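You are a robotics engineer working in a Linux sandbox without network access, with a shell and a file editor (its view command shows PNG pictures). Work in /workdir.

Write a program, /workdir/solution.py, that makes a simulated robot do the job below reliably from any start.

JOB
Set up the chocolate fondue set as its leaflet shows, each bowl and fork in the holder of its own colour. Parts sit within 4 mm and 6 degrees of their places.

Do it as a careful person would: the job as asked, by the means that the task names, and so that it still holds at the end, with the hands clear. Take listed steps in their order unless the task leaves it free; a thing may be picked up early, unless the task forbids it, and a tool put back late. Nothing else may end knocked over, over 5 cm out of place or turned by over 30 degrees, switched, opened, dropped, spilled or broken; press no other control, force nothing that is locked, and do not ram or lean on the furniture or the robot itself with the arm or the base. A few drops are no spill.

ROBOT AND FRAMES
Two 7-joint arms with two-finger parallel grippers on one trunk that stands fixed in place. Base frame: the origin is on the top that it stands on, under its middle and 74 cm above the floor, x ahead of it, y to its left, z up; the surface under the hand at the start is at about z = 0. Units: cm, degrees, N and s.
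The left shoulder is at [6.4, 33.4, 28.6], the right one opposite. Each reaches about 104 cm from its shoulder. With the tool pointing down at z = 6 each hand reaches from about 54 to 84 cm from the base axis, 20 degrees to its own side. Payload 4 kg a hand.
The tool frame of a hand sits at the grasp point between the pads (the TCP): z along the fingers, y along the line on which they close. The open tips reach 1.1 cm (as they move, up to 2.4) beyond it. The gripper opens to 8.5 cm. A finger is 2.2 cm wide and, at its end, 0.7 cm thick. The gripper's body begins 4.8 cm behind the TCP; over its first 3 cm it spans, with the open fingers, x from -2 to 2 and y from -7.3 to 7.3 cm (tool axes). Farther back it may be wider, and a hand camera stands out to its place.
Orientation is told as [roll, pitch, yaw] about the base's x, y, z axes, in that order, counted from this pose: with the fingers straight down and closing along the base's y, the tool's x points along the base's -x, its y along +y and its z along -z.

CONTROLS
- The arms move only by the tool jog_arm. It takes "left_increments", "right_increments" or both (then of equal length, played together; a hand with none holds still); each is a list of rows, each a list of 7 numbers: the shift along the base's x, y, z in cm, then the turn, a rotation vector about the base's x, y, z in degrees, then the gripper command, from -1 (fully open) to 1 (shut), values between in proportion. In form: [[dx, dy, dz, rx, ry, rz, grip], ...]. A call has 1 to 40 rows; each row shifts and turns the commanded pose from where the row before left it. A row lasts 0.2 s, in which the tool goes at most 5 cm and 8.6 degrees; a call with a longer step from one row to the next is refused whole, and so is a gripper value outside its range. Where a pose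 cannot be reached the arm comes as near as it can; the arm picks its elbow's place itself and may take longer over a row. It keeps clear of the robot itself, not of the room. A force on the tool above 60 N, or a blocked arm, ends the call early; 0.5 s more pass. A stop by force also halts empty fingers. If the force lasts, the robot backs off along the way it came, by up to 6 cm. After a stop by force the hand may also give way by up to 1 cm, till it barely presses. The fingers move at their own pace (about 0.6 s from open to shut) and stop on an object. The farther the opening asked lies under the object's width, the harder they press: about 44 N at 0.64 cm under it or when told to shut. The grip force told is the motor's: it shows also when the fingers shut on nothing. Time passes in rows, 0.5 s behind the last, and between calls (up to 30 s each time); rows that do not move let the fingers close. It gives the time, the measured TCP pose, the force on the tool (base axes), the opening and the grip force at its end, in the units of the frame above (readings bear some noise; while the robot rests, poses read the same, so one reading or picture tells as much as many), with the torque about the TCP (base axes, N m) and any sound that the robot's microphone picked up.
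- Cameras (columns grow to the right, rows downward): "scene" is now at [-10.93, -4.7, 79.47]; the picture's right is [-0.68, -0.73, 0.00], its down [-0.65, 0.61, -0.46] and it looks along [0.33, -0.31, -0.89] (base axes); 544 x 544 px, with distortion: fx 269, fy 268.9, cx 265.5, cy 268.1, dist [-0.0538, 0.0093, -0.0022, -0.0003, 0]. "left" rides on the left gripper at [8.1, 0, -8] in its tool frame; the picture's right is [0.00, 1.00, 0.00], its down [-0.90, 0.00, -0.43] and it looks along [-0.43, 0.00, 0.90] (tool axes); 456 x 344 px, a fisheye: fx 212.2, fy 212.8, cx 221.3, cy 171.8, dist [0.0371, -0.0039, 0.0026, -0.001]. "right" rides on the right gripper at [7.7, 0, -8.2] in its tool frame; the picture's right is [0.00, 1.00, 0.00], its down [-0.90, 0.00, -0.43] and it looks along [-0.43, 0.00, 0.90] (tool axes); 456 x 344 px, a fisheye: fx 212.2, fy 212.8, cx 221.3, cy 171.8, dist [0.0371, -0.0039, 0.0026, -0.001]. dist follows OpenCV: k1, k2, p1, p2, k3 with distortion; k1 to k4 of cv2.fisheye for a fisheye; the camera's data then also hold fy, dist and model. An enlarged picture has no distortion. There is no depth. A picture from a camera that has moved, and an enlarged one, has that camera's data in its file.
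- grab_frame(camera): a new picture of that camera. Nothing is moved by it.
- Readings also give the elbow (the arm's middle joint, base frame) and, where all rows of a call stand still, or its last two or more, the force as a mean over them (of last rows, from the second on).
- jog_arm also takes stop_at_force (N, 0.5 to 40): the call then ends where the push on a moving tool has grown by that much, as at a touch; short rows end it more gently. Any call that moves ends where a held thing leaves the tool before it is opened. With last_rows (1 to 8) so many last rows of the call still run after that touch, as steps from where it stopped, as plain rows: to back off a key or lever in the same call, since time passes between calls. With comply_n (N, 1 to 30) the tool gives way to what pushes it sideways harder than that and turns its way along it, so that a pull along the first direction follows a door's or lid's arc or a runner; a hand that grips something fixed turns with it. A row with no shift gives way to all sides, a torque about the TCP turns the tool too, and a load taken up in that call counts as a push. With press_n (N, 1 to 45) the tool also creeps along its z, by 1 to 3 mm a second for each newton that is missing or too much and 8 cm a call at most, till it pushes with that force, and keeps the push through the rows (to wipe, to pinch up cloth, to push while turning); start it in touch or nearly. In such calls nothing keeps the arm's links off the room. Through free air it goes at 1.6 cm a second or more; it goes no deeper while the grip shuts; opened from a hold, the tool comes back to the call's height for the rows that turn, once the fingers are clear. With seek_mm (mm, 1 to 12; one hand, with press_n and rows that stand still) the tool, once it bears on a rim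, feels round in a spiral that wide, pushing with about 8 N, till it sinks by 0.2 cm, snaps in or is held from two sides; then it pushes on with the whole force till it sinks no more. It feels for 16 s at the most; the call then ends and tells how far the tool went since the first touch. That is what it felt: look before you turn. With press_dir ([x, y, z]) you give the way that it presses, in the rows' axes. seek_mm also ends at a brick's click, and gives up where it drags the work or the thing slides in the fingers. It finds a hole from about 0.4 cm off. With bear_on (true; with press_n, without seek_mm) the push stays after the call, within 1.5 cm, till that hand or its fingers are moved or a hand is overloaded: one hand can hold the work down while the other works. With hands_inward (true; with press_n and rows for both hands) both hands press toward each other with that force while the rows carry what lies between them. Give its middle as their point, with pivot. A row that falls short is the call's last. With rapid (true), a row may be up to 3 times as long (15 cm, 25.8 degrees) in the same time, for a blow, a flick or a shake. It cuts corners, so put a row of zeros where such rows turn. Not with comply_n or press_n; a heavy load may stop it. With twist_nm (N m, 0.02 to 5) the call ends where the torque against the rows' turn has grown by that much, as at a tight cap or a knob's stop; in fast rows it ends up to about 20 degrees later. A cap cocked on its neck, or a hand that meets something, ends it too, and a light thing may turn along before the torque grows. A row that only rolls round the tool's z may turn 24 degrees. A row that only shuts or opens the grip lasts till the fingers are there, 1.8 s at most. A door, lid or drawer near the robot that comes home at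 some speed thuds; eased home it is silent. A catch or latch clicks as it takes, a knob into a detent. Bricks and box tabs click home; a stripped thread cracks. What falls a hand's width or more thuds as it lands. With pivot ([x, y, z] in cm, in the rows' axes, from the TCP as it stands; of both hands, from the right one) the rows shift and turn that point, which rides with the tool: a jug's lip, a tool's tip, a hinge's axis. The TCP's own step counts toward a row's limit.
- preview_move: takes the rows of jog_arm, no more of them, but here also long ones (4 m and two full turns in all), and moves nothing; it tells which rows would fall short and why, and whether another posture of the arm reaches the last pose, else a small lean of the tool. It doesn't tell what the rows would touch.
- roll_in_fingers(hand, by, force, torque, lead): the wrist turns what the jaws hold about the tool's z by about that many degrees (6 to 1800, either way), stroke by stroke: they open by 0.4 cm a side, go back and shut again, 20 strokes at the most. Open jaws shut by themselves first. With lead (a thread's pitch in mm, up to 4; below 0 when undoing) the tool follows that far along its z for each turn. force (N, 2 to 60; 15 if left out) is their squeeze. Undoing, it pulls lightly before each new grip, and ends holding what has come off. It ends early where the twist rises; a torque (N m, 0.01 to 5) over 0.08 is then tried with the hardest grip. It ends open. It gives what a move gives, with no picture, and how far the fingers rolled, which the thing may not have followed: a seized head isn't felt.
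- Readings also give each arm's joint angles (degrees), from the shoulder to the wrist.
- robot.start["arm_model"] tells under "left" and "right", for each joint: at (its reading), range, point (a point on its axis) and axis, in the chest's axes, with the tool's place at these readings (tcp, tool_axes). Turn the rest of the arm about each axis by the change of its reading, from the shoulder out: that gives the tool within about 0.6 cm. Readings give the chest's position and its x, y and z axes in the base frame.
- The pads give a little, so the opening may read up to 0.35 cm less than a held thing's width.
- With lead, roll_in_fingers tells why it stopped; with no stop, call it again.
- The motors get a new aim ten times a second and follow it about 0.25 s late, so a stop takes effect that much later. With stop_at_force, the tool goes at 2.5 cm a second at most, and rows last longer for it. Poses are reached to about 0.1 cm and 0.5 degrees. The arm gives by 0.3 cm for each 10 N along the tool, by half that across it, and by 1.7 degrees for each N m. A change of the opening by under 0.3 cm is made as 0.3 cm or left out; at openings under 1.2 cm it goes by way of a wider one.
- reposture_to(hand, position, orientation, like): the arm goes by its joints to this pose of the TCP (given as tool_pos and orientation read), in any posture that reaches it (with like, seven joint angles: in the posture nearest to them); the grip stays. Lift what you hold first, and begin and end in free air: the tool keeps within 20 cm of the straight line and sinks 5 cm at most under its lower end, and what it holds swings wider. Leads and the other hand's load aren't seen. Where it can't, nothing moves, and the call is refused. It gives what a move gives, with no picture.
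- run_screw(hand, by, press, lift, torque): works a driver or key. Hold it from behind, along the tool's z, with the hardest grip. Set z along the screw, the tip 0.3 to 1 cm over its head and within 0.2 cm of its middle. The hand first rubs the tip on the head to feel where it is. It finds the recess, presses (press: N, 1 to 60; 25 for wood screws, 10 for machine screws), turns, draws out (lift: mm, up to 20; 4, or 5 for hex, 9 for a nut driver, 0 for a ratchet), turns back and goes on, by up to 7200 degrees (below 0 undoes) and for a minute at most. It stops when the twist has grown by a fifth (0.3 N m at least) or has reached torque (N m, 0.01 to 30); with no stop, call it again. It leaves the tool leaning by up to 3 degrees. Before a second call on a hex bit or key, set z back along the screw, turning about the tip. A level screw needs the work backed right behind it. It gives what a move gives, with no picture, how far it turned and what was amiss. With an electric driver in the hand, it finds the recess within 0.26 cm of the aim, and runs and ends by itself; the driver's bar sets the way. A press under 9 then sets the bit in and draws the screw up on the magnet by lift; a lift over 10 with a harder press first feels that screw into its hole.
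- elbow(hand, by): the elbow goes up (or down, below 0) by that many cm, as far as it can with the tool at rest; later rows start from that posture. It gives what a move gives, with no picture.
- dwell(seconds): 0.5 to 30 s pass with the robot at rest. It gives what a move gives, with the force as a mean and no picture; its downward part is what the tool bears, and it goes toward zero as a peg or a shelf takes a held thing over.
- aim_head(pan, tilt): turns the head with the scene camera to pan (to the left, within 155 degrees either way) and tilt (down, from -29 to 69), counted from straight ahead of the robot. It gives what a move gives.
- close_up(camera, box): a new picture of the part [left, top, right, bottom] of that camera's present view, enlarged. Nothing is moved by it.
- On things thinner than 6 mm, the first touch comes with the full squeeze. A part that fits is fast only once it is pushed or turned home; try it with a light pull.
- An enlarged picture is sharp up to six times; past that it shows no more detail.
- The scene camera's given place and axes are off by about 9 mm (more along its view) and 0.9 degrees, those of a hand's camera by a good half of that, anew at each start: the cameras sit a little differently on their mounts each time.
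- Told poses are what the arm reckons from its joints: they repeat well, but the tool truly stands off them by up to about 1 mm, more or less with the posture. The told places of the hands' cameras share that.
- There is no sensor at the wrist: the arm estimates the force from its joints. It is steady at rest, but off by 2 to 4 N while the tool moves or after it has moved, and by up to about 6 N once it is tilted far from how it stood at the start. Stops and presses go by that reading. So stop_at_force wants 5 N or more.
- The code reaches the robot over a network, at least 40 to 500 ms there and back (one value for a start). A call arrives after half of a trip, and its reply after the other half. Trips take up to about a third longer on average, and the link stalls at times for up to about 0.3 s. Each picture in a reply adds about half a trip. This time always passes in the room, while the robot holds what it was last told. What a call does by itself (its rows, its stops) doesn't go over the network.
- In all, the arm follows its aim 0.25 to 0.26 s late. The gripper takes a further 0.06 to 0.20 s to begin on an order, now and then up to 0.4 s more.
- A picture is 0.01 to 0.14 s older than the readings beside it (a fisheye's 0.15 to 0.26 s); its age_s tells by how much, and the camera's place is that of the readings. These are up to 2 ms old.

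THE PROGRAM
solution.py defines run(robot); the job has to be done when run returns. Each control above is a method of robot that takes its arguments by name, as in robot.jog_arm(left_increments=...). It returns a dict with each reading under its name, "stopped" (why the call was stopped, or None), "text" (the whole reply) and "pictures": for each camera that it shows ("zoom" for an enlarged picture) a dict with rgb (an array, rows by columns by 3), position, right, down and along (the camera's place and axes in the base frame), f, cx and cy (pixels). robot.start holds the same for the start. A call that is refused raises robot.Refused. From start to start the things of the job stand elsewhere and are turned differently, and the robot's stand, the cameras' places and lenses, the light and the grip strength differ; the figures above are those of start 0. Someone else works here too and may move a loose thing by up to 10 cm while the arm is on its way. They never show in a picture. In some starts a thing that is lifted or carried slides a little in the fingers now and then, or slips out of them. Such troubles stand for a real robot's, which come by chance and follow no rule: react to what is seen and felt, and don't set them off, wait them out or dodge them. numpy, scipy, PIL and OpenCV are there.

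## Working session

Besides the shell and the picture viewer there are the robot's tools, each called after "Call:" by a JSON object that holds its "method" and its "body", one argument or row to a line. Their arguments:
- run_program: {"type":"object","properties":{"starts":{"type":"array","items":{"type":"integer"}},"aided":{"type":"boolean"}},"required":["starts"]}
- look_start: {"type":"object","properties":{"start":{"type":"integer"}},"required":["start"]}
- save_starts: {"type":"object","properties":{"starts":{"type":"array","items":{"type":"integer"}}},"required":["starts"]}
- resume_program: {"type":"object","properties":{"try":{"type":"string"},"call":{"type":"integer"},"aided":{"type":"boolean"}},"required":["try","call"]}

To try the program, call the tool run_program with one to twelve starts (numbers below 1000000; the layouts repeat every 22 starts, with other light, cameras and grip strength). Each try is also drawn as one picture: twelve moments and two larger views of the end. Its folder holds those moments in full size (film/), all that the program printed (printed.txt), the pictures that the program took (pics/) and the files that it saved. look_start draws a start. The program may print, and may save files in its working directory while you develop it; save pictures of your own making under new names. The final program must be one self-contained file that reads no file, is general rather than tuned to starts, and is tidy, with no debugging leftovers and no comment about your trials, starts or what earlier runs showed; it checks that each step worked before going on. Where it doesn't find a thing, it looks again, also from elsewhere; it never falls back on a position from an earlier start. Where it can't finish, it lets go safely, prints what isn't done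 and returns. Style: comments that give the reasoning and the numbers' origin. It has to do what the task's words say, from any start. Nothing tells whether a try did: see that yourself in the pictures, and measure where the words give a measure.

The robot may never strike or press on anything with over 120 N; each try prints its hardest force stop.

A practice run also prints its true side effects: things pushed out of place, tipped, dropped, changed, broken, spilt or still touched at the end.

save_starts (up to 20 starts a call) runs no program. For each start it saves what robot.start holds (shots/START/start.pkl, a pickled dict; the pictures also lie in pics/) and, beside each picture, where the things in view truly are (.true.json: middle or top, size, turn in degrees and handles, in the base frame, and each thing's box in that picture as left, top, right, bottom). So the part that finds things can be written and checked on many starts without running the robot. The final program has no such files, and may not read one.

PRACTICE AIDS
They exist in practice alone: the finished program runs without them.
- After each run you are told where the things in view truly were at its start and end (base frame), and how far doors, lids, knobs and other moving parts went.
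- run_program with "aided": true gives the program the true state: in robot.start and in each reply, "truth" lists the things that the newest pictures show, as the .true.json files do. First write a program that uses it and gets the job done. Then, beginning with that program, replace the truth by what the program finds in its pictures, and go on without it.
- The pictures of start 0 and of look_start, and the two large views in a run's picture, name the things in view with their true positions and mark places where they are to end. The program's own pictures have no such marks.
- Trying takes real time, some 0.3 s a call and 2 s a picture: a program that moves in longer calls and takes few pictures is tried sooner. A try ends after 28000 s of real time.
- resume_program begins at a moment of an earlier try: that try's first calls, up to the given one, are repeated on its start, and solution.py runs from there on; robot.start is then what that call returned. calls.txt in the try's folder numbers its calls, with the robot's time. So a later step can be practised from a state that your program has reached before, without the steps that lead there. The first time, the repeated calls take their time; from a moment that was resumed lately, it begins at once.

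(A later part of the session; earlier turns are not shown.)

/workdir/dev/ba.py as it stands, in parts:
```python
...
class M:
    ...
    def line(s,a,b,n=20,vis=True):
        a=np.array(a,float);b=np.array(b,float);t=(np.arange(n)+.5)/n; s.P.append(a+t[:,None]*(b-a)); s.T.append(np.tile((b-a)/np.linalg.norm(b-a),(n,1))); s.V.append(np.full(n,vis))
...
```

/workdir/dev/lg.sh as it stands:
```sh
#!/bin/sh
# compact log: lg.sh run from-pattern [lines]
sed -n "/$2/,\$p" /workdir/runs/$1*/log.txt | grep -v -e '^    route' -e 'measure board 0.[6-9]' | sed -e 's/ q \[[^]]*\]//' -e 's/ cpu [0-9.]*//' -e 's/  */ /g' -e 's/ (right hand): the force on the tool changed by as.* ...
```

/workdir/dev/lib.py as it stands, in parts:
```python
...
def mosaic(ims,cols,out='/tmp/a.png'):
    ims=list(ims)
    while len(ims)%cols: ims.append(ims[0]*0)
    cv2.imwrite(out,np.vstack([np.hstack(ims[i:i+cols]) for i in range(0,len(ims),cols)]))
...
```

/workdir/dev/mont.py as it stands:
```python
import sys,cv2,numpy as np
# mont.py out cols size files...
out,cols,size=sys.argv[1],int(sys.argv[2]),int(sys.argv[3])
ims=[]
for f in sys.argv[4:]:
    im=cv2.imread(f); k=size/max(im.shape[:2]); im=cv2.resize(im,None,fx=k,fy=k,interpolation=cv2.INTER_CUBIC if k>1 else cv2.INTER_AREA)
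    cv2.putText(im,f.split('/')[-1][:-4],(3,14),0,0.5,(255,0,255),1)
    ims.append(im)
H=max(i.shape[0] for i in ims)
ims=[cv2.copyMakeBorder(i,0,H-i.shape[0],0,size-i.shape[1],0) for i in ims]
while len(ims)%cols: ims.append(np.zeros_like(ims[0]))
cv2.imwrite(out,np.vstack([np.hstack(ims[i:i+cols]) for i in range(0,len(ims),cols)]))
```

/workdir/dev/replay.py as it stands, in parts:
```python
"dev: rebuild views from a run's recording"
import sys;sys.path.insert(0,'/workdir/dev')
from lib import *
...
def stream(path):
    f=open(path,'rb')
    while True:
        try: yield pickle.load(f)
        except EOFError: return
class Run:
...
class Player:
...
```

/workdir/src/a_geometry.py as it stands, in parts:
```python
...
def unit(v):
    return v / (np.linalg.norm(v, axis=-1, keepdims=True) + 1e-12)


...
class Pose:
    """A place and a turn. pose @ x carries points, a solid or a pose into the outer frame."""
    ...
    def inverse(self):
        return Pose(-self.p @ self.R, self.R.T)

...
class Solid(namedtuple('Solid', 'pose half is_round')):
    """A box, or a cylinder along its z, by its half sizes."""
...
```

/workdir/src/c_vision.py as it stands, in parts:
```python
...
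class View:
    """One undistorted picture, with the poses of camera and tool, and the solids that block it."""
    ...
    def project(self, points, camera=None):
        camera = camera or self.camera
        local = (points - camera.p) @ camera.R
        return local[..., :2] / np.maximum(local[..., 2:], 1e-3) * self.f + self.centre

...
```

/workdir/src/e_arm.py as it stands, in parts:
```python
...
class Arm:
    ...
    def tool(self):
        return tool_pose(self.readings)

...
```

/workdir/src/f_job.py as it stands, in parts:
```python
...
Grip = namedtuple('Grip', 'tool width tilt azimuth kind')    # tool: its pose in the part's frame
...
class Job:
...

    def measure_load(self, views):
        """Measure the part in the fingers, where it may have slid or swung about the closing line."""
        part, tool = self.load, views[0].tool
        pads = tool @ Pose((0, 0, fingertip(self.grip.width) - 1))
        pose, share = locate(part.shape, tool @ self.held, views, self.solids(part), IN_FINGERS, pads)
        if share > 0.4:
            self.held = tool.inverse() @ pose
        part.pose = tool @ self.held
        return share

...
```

```bash
cd /workdir; dev/lg.sh 014_start0 '== blue fork' 14; echo; J=1 dev/lg.sh 014_start4 '== pot #230' 9; echo; J=1 dev/lg.sh 014_start6 '== blue fork' 12; grep -h 'grip: ' runs/014_start3/log.txt | grep -o 'cpu.*' | tr '\n' ' '; grep -h 'route' runs/014_start3/log.txt | awk '$7>3{print $7}' | tr '\n' ' '; d=runs/014_start0/dbg; e=runs/014_start6/pics; python3 dev/mont.py /tmp/a.png 4 400 $(ls $d/*bluefork* | head -5) $(ls $e/*zoom*.png | awk -F/ '$4>"272"' | head -2) $(ls runs/014_start4/dbg/*_pot_m* | sed -n 2p)
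```

```text
== blue fork #271 [ 14.87 -22.85 0.8 ] tilt 0.0 grip: polar [13.74 49.06 16.15 11.17] tilt 15 w 1.2 posture [27.86 53.5 5.47]
 measure blue fork 0.96 [ 14.1 -23.02 0.81] tilt 3.7 
 measure blue fork 0.89 [ 14.13 -22.98 0.74] tilt 3.5 
 load 0.66 held [ 4.5 0.02 15.08] [-0.07 5.8 0.13] slid [0.77 0.02 0.18] 
 sight errors [0.63 8.95 5.49 0. ]
 load 0.61 held [ 4.65 0.05 14.97] [-0.18 6.56 0.25] slid [0.93 0.05 0.07] 
 sight errors [0.24 9.48 0.85 0. ]
 #291 jog 29 rows t=498 [ 23.35 -52.75 22.81] F [-0.6, 0.0, 1.2] w 1.21 stopped in row 8 TOUCH
 load 0.66 held [ 5.64 0.07 14.55] [-0.25 12.88 0.49] slid [ 1.92 0.07 -0.35] 
 sight errors [1.1 9.5 6.49 0. ]
 load 0.62 held [ 4.62 0.03 14.9 ] [-0.12 6.06 0.28] slid [0.9 0.03 0. ] 
 sight errors [1.03 9.62 6.69 0. ]
 load 0.60 held [ 4.54 0.02 14.93] [-0.07 5.64 0.2 ] slid [0.82 0.02 0.04] 
 sight errors [0.15 9.43 0.63 0. ]

== pot #230 [ 8.64 -54.48 0. ] tilt 0.0 grip: polar [ 22.37 -70.37 6.6 -12.53] tilt 10 w 0.6 posture [28.94 28.71 -6.77]
 #231 jog 19 rows t=386 [ 13.54 -54.01 13.58] F [-1.4, 0.4, 2.2] w 2.35 
 measure pot 0.99 [ 8.53 -54.57 -0.05] tilt 0.0 vs truth [ 0.03 0.09 -0.05] tilt 0 foot 0.0 yaw 0
 #234 jog 1 rows t=388 [ 13.5 -54.09 13.6 ] F [-1.2, 0.5, 2.1] w 2.35 
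 #235 jog 15 rows t=392 [ 13.51 -54.13 6.51] F [-0.4, 0.5, 2.5] w 2.35 
 measure pot 0.56 [ 8.53 -54.56 -0.05] tilt 0.0 vs truth [ 8.33 1.59 -0.05] tilt 0 foot 0.0 yaw -1
 #238 jog 1 rows t=394 [ 13.51 -54.13 6.53] F [-0.4, 0.6, 2.6] w 0.0 
 !! Setback in take : the fingers did not close on it
 #239 jog 4 rows t=396 [ 13.48 -54.05 11.56] F [-1.1, -0.7, -0.8] w 0.0 

== blue fork #265 [ 12.02 -19.06 0.8 ] tilt 0.0 grip: polar [15.44 66.61 16.15 0.64] tilt 15 w 1.2 posture [29.28 53.95 0.33]
 #266 jog 16 rows t=473 [ 12.04 -18.81 23.16] F [2.2, 0.5, 0.8] w 2.95 
 measure blue fork 0.86 [ 11.17 -19.03 0.8 ] tilt 3.5 
 #269 jog 1 rows t=476 [ 12.17 -18.75 23.12] F [0.6, 1.6, -0.2] w 2.95 
 #270 jog 15 rows t=480 [ 12.13 -18.81 16.12] F [0.5, 1.2, 0.7] w 2.95 
 measure blue fork 0.75 [ 11.14 -19.05 0.82] tilt 3.7 
 #273 jog 1 rows t=483 [ 12.15 -18.8 16.13] F [0.7, 1.0, 0.6] w 1.15 
 #274 jog 9 rows t=486 [ 12.1 -18.73 24.18] F [1.5, 1.0, -1.6] w 1.15 
 DROP
 #275 jog 40 rows t=490 [ 20.51 -21.99 36.14] F [-0.5, 0.4, 0.8] w 0.0 stopped in row 15 (right hand): the held thing left the tool; the comm heard: thud
 !! Setback in travel : the arm stopped short
 #276 jog 4 rows t=491 [ 20.47 -22.04 41.15] F [0.4, 1.4, -1.2] w 0.0 
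cpu 0.4 cpu 0.6 cpu 0.1 cpu 0.2 cpu 0.2 cpu 0.5 cpu 1.4 cpu 0.5 cpu 1.0 cpu 0.5 cpu 0.4 cpu 0.2 cpu 0.2 cpu 0.2 cpu 0.2 cpu 0.2 
```

View /tmp/a.png

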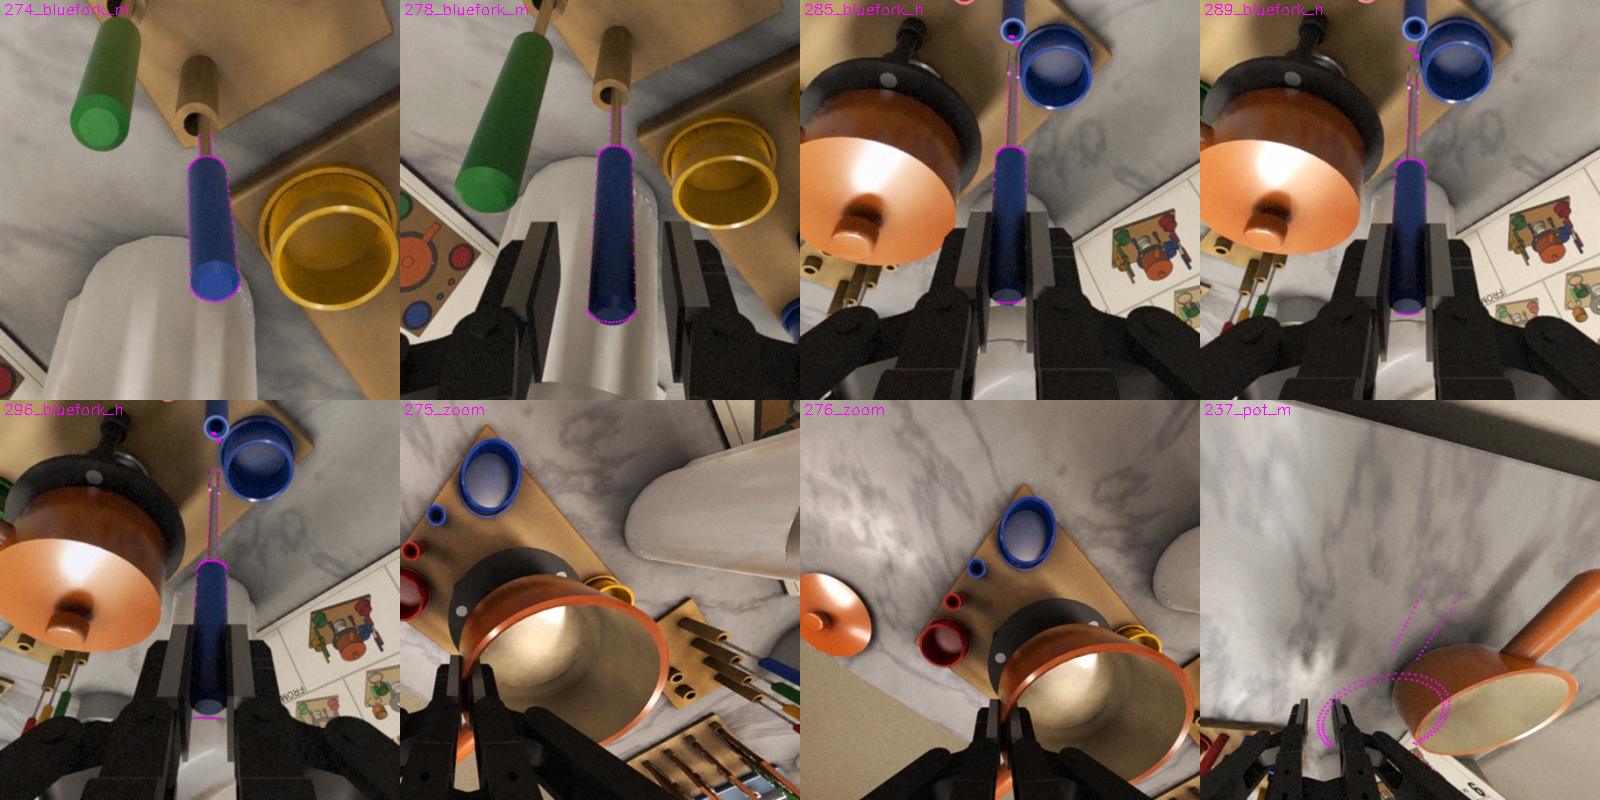

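```bash
cd /workdir; cat >> dev/replay.py <<'EOF'
def P_(t): return None if t is None else Pose(*t)
def cases(d):
    r=Run(d); out=[]
    for c in stream(r.d+'/cases.pkl'):
        c['run']=r; c['n']=c['views'][-1][0]; out.append(c)
    return out
def restore(c):
    r=c['run']; p=Player.__new__(Player); p.run=r; p.start=r.calls[0][2]; j=Job(p); j.arm.white=c['white']; j.arm.seat=r.seat
    for t in j.things: t.pose=P_(c['poses'].get(t.name))
    V=[View(r.calls[n][2]['pictures']['zoom'],P_(cam),P_(tool),[Solid(P_(a),h,k) for a,h,k in scr],c['white']) for n,scr,cam,tool in c['views']]
    thing=[t for t in j.things if t.name==c['name']][0]
    if c['kind']=='measure_load': j.load=thing; j.held=P_(c['held']); j.grip=Grip(None,c['width'],0,0,None)
    return j,thing,V
EOF
cat > /tmp/c5.py <<'EOF'
import sys;sys.path.insert(0,'/workdir/dev')
from replay import *
ims=[]
for d in ('014_start0','014_start2','014_start3','014_start5'):
    seen=set()
    for c in cases(d):
        if c['kind']=='measure_load' and 'fork' in c['name'] and c['name'] not in seen:
            seen.add(c['name']); j,t,V=restore(c); v=V[0]; h0=j.held; p0=v.tool@h0; s=j.measure_load(V)
            im=(255*v.rgb[...,::-1]).astype('u1'); u=v.project(t.pose.p); x0=int(u[0])-35
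            crop=cv2.resize(im[:, x0:x0+70],None,fx=2,fy=2,interpolation=cv2.INTER_CUBIC)
            for pose,col,x in ((p0,(0,255,255),8),(t.pose,(255,0,255),132)):
                e=unit((pose.inverse()@v.camera.p)*(1,1,0))
                for q in ((0,0,0),e*.6+(0,0,9.4),-e*.6+(0,0,15.3)):
                    y=int(v.project(pose@np.array(q,float))[1]*2+1); cv2.line(crop,(x-25,y),(x+25,y),col,1)
            cv2.putText(crop,d[-1]+' %.2f'%s,(2,905),0,.5,(0,255,0)); ims.append(crop[:,:140] if crop.shape[1]==140 else np.zeros((912,140,3),'u1'))
mosaic(ims,len(ims))
EOF
python3 /tmp/c5.py; python3 -c "
import cv2; im=cv2.imread('runs/014_start6/film.png'); cv2.imwrite('/tmp/b.png',im[600:])"; ls runs/014_start6/film | tail -3;  ls runs/014_start6/pics | tail -4
```

```text
09_404s.png
10_529s.png
11_628s.png
396_zoom.json
396_zoom.png
397_zoom.json
397_zoom.png
```

View /tmp/a.png

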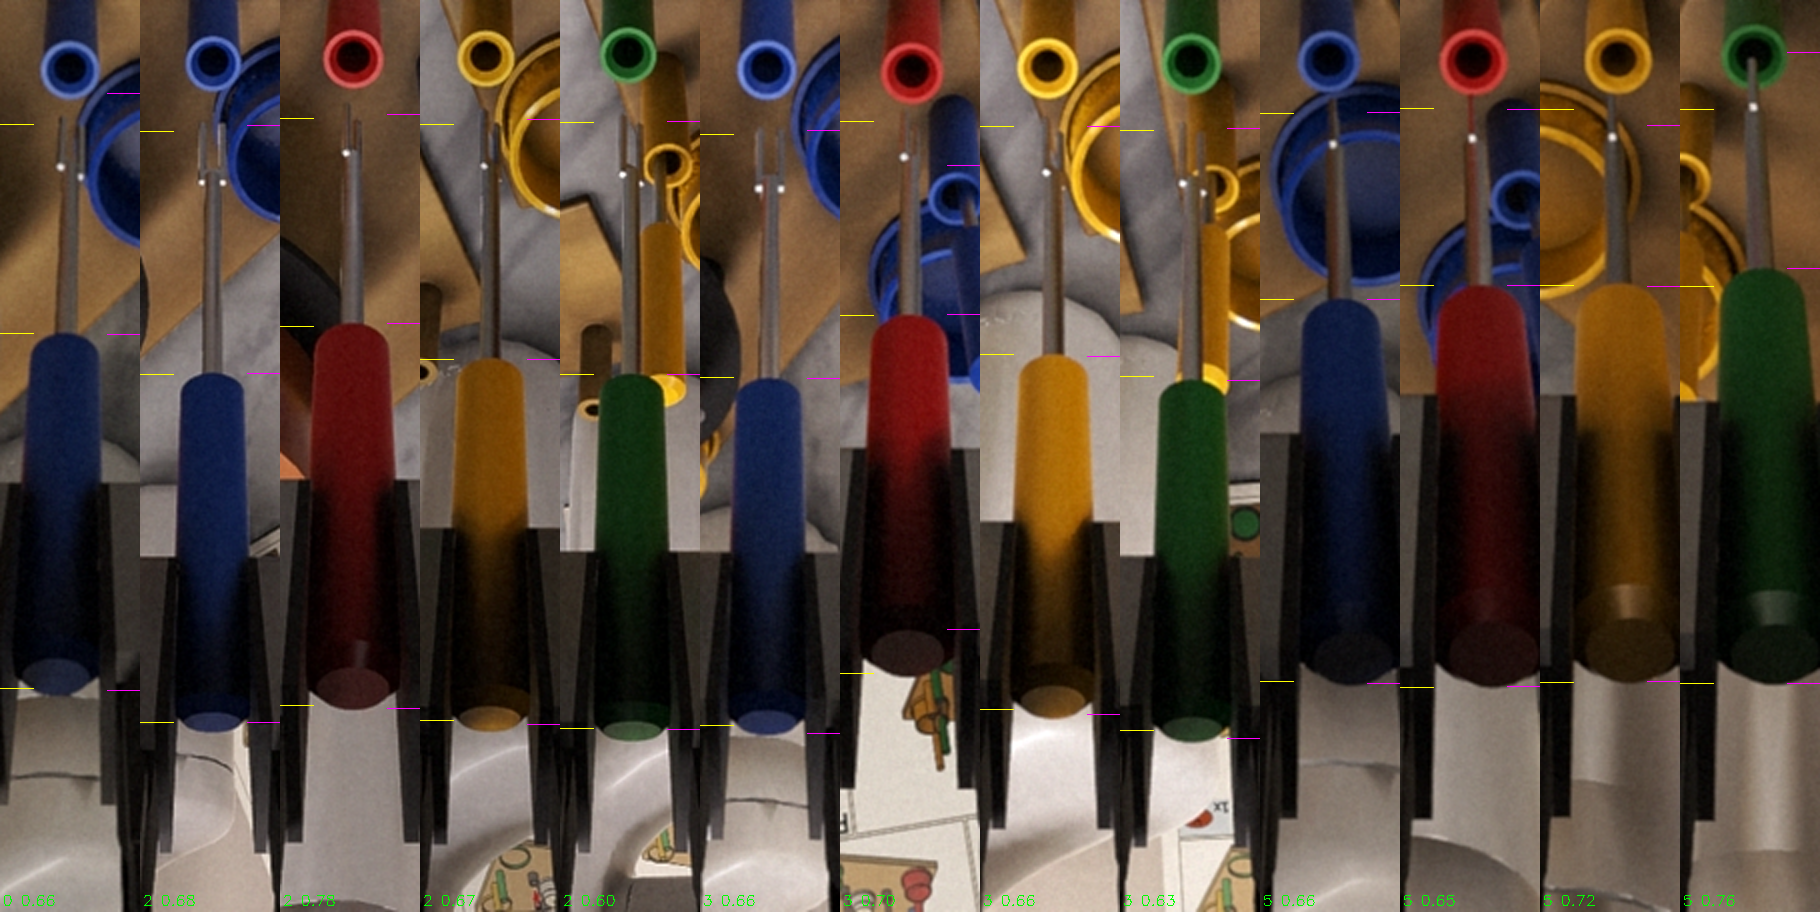

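View /tmp/b.png

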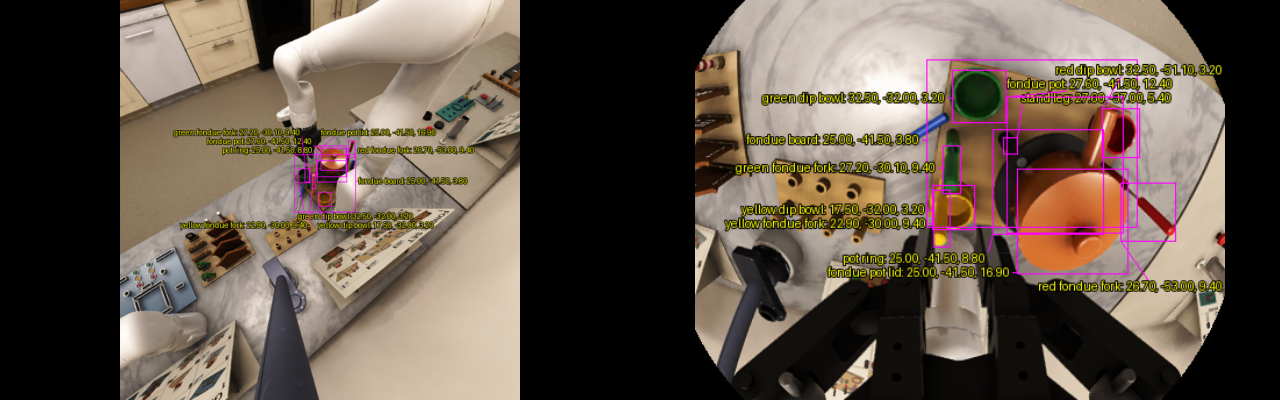

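```bash
cd /workdir; wc -l src/*.py dev/*; cat src/a_geometry.py src/b_set.py
```

```text
    171 src/a_geometry.py
    146 src/b_set.py
    243 src/c_vision.py
     63 src/d_hand.py
    202 src/e_arm.py
    372 src/f_job.py
      0 dev/__pycache__
     79 dev/ba.py
     23 dev/ba2.py
     20 dev/ba3.py
     17 dev/ba4.py
     29 dev/ba_board.py
     34 dev/cam.py
      6 dev/ed.py
     47 dev/ex.py
     97 dev/hook.py
     35 dev/kin.py
      3 dev/lg.sh
     23 dev/lib.py
     12 dev/mont.py
     13 dev/rect.py
     43 dev/replay.py
      2 dev/sum.sh
   1680 total
"""Set up the chocolate fondue set in the order of its leaflet, with the right arm and its camera.

Every thing of the set is described by its circles and rods. That one description serves to find
the thing in pictures, to measure it on the table and in the hand, and to keep the hand clear of it.
Units are cm, degrees and N; sizes were measured on the set itself.
"""
from collections import namedtuple
from functools import lru_cache

import cv2
import numpy as np
from scipy.spatial.transform import Rotation

# ---------------------------------------------------------------------------------------- geometry

UP = np.array([0.0, 0.0, 1.0])


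def turn(x=0.0, y=0.0, z=0.0):
    """The matrix of a rotation vector in degrees."""
    return cv2.Rodrigues(np.radians([x, y, z]))[0]


def turn_vector(R):
    return Rotation.from_matrix(R).as_rotvec(degrees=True)


def ramp(value, low, high):
    return np.clip((value - low) / (high - low), 0, 1)


def span(half, step):
    return np.arange(-round(half / step), round(half / step) + 1) * step


def grid(*axes):
    """All combinations of the axes' values, the smallest first."""
    steps = np.stack(np.meshgrid(*axes, indexing='ij'), -1).reshape(-1, len(axes))
    return steps[np.argsort(np.abs(steps).sum(1), kind='stable')]


def unit(v):
    return v / (np.linalg.norm(v, axis=-1, keepdims=True) + 1e-12)


def heading(v):
    return np.degrees(np.arctan2(v[1], v[0]))


def angle_between(a, b):
    return np.degrees(np.arccos(np.clip(unit(a) @ unit(b), -1, 1)))


def wrap(degrees):
    return (degrees + 180) % 360 - 180


def swing(a, b):
    """The shortest turn that takes the direction a to b."""
    axis = np.cross(a, b)
    return turn(*unit(axis if axis.any() else np.roll(a, 1)) * angle_between(a, b))


def around(radius, z, count, x=0.0, y=0.0, first=0.0):
    t = np.radians(first + np.arange(count) * 360 / count)
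    return np.c_[x + radius * np.cos(t), y + radius * np.sin(t), np.full(count, float(z))]


class Pose:
    """A place and a turn. pose @ x carries points, a solid or a pose into the outer frame."""

    def __init__(self, p=(0, 0, 0), R=np.eye(3)):
        self.p, self.R = np.array(p, float), R

    def __matmul__(self, other):
        if isinstance(other, Pose):
            return Pose(self @ other.p, self.R @ other.R)
        if isinstance(other, Solid):
            return other._replace(pose=self @ other.pose)
        return np.asarray(other, float) @ self.R.T + self.p

    def inverse(self):
        return Pose(-self.p @ self.R, self.R.T)

    def shifted(self, by):
        return Pose(self.p + by, self.R)

    def nudged(self, step, frame):
        """Shifted by step[:3] and turned by step[3:], along and about the axes of a frame."""
        return frame @ Pose(step[:3], turn(*step[3:6])) @ frame.inverse() @ self

    @property
    def axis(self):
        return self.R[:, 2]


def between(a, b, share):
    """The pose at that share of the straight way from a to b."""
    return Pose(a.p + share * (b.p - a.p), turn(*share * turn_vector(b.R @ a.R.T)) @ a.R)


def spun(degrees):
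    return Pose(R=turn(z=degrees))


class Solid(namedtuple('Solid', 'pose half is_round')):
    """A box, or a cylinder along its z, by its half sizes."""

    def distance(self, points):
        q = np.abs((points - self.pose.p) @ self.pose.R)
        if self.is_round:
            q[..., 0], q[..., 1] = np.hypot(q[..., 0], q[..., 1]), 0
        q -= self.half
        return np.linalg.norm(np.maximum(q, 0), axis=-1) + np.minimum(q.max(-1), 0)

    def entry(self, eye, points):
        """At what share of the way to each point the line of sight enters the solid; inf if never."""
        start, ray = (eye - self.pose.p) @ self.pose.R, (points - eye) @ self.pose.R + 1e-9
        near, far = (-self.half - start) / ray, (self.half - start) / ray
        enter, leave = np.minimum(near, far).max(-1), np.maximum(near, far).min(-1)
        if self.is_round:
            a, b = (ray[..., :2] ** 2).sum(-1), ray[..., :2] @ start[:2]
            root = np.sqrt(np.maximum(b * b - a * (start[:2] @ start[:2] - self.half[0] ** 2), 0))
            enter, leave = np.maximum(enter, (-b - root) / a), np.minimum(leave, (root - b) / a)
        return np.where((enter < leave) & (leave > 0), enter, np.inf)

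    def grown(self, by):
        return self._replace(half=self.half + by)

    def skin(self, spacing):
        """Points on the surface, about that far apart."""
        x, y, z = (np.linspace(-h, h, int(np.ceil(2 * h / spacing)) + 1) for h in self.half)
        if self.is_round:
            count = max(6, int(2 * np.pi * self.half[0] / spacing))
            rings = [around(self.half[0], height, count) for height in z]
            caps = [around(self.half[0] / 2, height, count // 2) for height in z[[0, -1]]]
            return self.pose @ np.vstack(rings + caps)
        grid = np.stack(np.meshgrid(x, y, z), -1).reshape(-1, 3)
        return self.pose @ grid[(np.abs(grid) > self.half - 1e-6).any(1)]


def drum(radius, low, high, x=0.0, y=0.0):
    return Solid(Pose((x, y, (low + high) / 2)), np.array([radius, radius, (high - low) / 2]), True)


def block(xs, ys, zs):
    span = np.array([xs, ys, zs], float)
    return Solid(Pose(span.mean(1)), np.abs(span[:, 1] - span[:, 0]) / 2, False)


def bar(a, b, half_x, half_y=None):
    """A rod from a to b; with two half sizes it is a flat link."""
    a, b = np.array(a, float), np.array(b, float)
    half = np.array([half_x, half_y or half_x, np.linalg.norm(b - a) / 2])
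    return Solid(Pose((a + b) / 2, swing(UP, b - a)), half, half_y is None)


def gaps(points, solids, enough):
    """The least distance from the points to each solid, as far as it is under enough."""
    result = np.full(len(solids), float(enough))
    points = points[np.argsort(points[:, 2])]
    x, y, z = np.ascontiguousarray(points.T)
    for i, solid in enumerate(solids):
        middle, extent = solid.pose.p, np.abs(solid.pose.R) @ solid.half + enough
        low = slice(np.searchsorted(z, middle[2] + extent[2]))
        near = (np.abs(x[low] - middle[0]) < extent[0]) & (np.abs(y[low] - middle[1]) < extent[1])
        if near.any():
            result[i] = min(enough, solid.distance(points[low][near]).min())
    return result


# ------------------------------------------------------------------------------------ the fondue set

ALL, NEAR, FAR = 0, 1, -1    # the half of a circle that shows as an edge, seen from the camera
Circle = namedtuple('Circle', 'radius z side x y', defaults=(ALL, 0.0, 0.0))


class Shape:
    """A thing in its own frame: the origin is under its middle, z is up.

    solids: what it fills; circles and rods: what shows as edges; spots: (colour, points) pairs;
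    landmarks: (x, y, shape) of round features to search for; symmetry: the least turn that
    leaves it the same, 0 if it is round.
    """

    def __init__(self, solids=(), circles=(), rods=(), spots=(), landmarks=None, symmetry=0):
        self.solids, self.circles, self.rods, self.spots = solids, circles, rods, spots
        self.landmarks, self.symmetry = landmarks or [(0, 0, self)], symmetry

    def outline(self, eye=None):
        """Edge points and their directions as seen from an eye; without one, whole circles only."""
        points, along = [np.zeros((0, 3))], [np.zeros((0, 3))]
        for c in self.circles:
            out = around(1, 0, 16 if eye is None else int(36 + 8 * c.radius))
            ring = out * c.radius + (c.x, c.y, c.z)
            shown = np.full(len(out), c.side == ALL)
            if eye is not None:
                shown |= c.side * (unit(eye - ring) * out).sum(1) > 0.1
            points.append(ring[shown])
            along.append(np.cross(UP, out[shown]))
        for rod in self.rods if eye is not None else ():
            x, y, _ = rod.pose.inverse() @ eye
            radius, length = rod.half[0], rod.half[2]
            if np.hypot(x, y) > 1.5 * radius:
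                heights = np.linspace(-length, length, int(5 + 3 * length))
                for side in np.array([1, -1]) * np.arccos(radius / np.hypot(x, y)):
                    t = np.arctan2(y, x) + side
                    line = radius * np.array([np.cos(t), np.sin(t), 0]) + np.outer(heights, UP)
                    points.append(rod.pose @ line)
                    along.append(np.tile(rod.pose.axis, (len(line), 1)))
        points, along = np.vstack(points), np.vstack(along)
        for solid in self.solids if eye is not None else ():
            shown = (solid.entry(eye, points) > 1) | (solid.distance(points) < 0.1)
            points, along = points[shown], along[shown]
        return points, along


def column(low, high, x=0.0, y=0.0):
    return np.c_[np.full(5, x), np.full(5, y), np.linspace(low, high, 5)]


# The board's x points to its front edge, the one between the red and the green holder.
BOARD_TOP = 1.6
BOWL_HOLDERS = {'blue': (-7.5, -9.5), 'red': (7.5, -9.5), 'yellow': (-7.5, 9.5), 'green': (7.5, 9.5)}
FORK_TUBES = {'blue': (-1.9, -11.2), 'red': (1.9, -11.2), 'yellow': (-1.9, 11.2), 'green': (1.9, 11.2)}
LEG_SOCKETS = around(5.2, 0, 3, first=60)[:, :2]

# The rack's x points from the row of forks to the row of legs.
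RACK_TOP = 0.8
RACK_LEGS = [Pose((0, y, RACK_TOP)) for y in (-5, 0, 5)]
RACK_FORKS = {colour: Pose((-4.3, y, RACK_TOP))
              for colour, y in (('blue', -6.9), ('green', -2.3), ('yellow', 2.3), ('red', 6.9))}


def board_shape():
    solids = [block((-11, 11), (-13, 13), (0, BOARD_TOP - 0.05)), drum(2.85, BOARD_TOP, 2.1)]
    circles = [Circle(2.85, 2.1, FAR), Circle(2.85, BOARD_TOP, NEAR), Circle(2.45, BOARD_TOP, FAR),
               Circle(2.45, 1.95, NEAR)]
    rods, spots, landmarks = [], [], []
    for colour, (x, y) in BOWL_HOLDERS.items():
        solids.append(drum(3.15, BOARD_TOP, 2.2, x, y))
        circles += [Circle(3.15, 2.2, ALL, x, y), Circle(3.15, BOARD_TOP, NEAR, x, y),
                    Circle(2.75, BOARD_TOP, FAR, x, y)]
        spots.append((colour, around(2.95, 2.0, 12, x, y)))
        if colour != 'yellow':    # too like the wood to be searched for
            rim = Shape(circles=[Circle(2.95, 2.0)], spots=[(colour, around(2.95, 2.0, 12))])
            landmarks.append((x, y, rim))
    for colour, (x, y) in FORK_TUBES.items():
        solids.append(drum(0.785, BOARD_TOP, 7.6, x, y))
        circles.append(Circle(0.785, 7.6, ALL, x, y))
        rods.append(drum(0.785, 2.0, 7.3, x, y))
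        spots.append((colour, column(2.5, 7.0, x, y)))
    for x, y in LEG_SOCKETS:
        solids.append(drum(1.0, BOARD_TOP, 3.4, x, y))
        circles += [Circle(1.0, 3.4, FAR, x, y), Circle(1.0, BOARD_TOP, NEAR, x, y)]
        rods.append(drum(1.0, 1.9, 3.1, x, y))
    return Shape(solids, circles, rods, spots, landmarks, symmetry=360)


def bowl_shape(colour):
    return Shape([drum(2.7, 0, 3.2)], [Circle(2.7, 3.2), Circle(2.4, 3.2), Circle(2.7, 0.1, NEAR)],
                 [drum(2.7, 0.4, 2.9)], [(colour, around(2.5, 3.15, 12))])


def fork_shape(colour):
    prongs = [Circle(0.09, 0.03, NEAR, 0, y) for y in (-0.25, 0.25)]
    return Shape([drum(0.6, 9.2, 15.5), drum(0.2, 0, 9.2)], [Circle(0.6, 15.3, FAR), Circle(0.6, 9.4, NEAR), *prongs],
                 [drum(0.6, 9.7, 15.0), drum(0.2, 2.8, 8.7)], [(colour, column(10.0, 15.0))])


LEG = Shape([drum(0.6, 0, 7.5)], [Circle(0.6, 7.35, FAR), Circle(0.6, 0.15, NEAR)],
            [drum(0.6, 0.4, 7.1)], [('black', column(2.2, 7.0))])
CUP = Shape([drum(2.4, 0, 2.1)],
            [Circle(2.4, 2.1), Circle(2.1, 2.1, NEAR), Circle(1.95, 1.95, FAR), Circle(2.4, 0.05, NEAR)],
            [drum(2.4, 0.4, 1.8)], [('plain', around(1.5, 2.0, 8))])
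TEA_LIGHT = Shape([drum(1.9, 0, 1.55)], [Circle(1.9, 1.55), Circle(1.9, 0.05, NEAR)],
                  [drum(1.9, 0.3, 1.3)], [('cream', around(1.2, 1.5, 8))])
# The ring's sockets lie under its white dots.
RING = Shape([drum(6.4, 1.2, 1.8)] + [drum(1.1, 0, 1.2, x, y) for x, y in LEG_SOCKETS],
             [Circle(6.4, 1.8, FAR), Circle(6.4, 1.2, NEAR), Circle(3.5, 1.6, NEAR), Circle(3.5, 1.2, FAR)]
             + [Circle(0.5, 1.8, ALL, x, y) for x, y in LEG_SOCKETS],
             spots=[('black', around(4.2, 1.8, 6)), ('pale', around(5.2, 1.8, 3, first=60))],
             landmarks=[(0, 0, Shape(circles=[Circle(6.4, 1.5), Circle(3.5, 1.5)],
                                     spots=[('black', around(4.2, 1.8, 8))]))], symmetry=120)
# The pot's handle points along its x.
POT = Shape([drum(5.2, 2.0, 6.6), drum(4.2, 0, 2.0), bar((5.2, 0, 4.7), (9.9, 0, 4.7), 0.85)],
            [Circle(5.2, 6.6), Circle(4.8, 6.6)],
            [bar((5.8, 0, 4.7), (7.5, 0, 4.7), 0.85), bar((7.7, 0, 4.7), (9.5, 0, 4.7), 0.85)],
            [('orange', around(5.0, 6.6, 12)), ('orange', np.linspace((6.5, 0, 4.7), (9.4, 0, 4.7), 6))],
            landmarks=[(0, 0, Shape(circles=[Circle(5.2, 6.6), Circle(4.8, 6.6)],
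                                    spots=[('orange', around(5.0, 6.6, 12))]))], symmetry=360)
LID = Shape([drum(5.3, 0, 0.83), drum(3.0, 0.83, 1.5), drum(1.1, 1.5, 3.6)],
            [Circle(5.3, 0.83), Circle(1.1, 3.5, FAR)], [drum(1.1, 2.7, 3.3)],
            [('orange', np.vstack([around(4.3, 1.0, 8), around(2.5, 1.4, 4)]))])
# The leaflet is 42 cm wide and leans back by 26 degrees from its lower edge.
SHEET = Pose(R=turn(y=-26))
LEAFLET = Shape([SHEET @ block((-3, 0), (-21, 21), (0, 36))],
                rods=[SHEET @ bar(a, b, 0.01) for a, b in (((0, -21, 0.2), (0, 21, 0.2)),
                      ((0, -21, 0), (0, -21, 28)), ((0, 21, 0), (0, 21, 28)))])
BOARD = board_shape()
BOWLS = {colour: bowl_shape(colour) for colour in BOWL_HOLDERS}
FORKS = {colour: fork_shape(colour) for colour in FORK_TUBES}


def rack_shape(items=()):
    """The rack. Counting the (slot, shape) items that stand in it as part of it makes it easy to find."""
    tubes = [drum(0.8, RACK_TOP, 6.8, *slot.p[:2]) for slot in RACK_FORKS.values()]
    sockets = [drum(1.0, RACK_TOP, 2.0, *slot.p[:2]) for slot in RACK_LEGS]
    solids = [block((-6.8, 2.5), (-9.5, 9.5), (0, RACK_TOP - 0.05)), *tubes, *sockets]
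    return Shape(solids + [slot @ solid for slot, shape in items for solid in shape.solids],
                 [Circle(s.half[0], s.pose.p[2] + s.half[2], ALL, *s.pose.p[:2]) for s in tubes + sockets],
                 tubes + [slot @ LEG.rods[0] for slot, shape in items if shape is LEG],
                 [(colour, slot @ points) for slot, shape in items for colour, points in shape.spots],
                 [(*slot.p[:2], Shape(spots=[(shape.spots[0][0], column(11, 16))]))
                  for slot, shape in items if shape is not LEG], symmetry=360)

wc: dev/__pycache__: Is a directory
```

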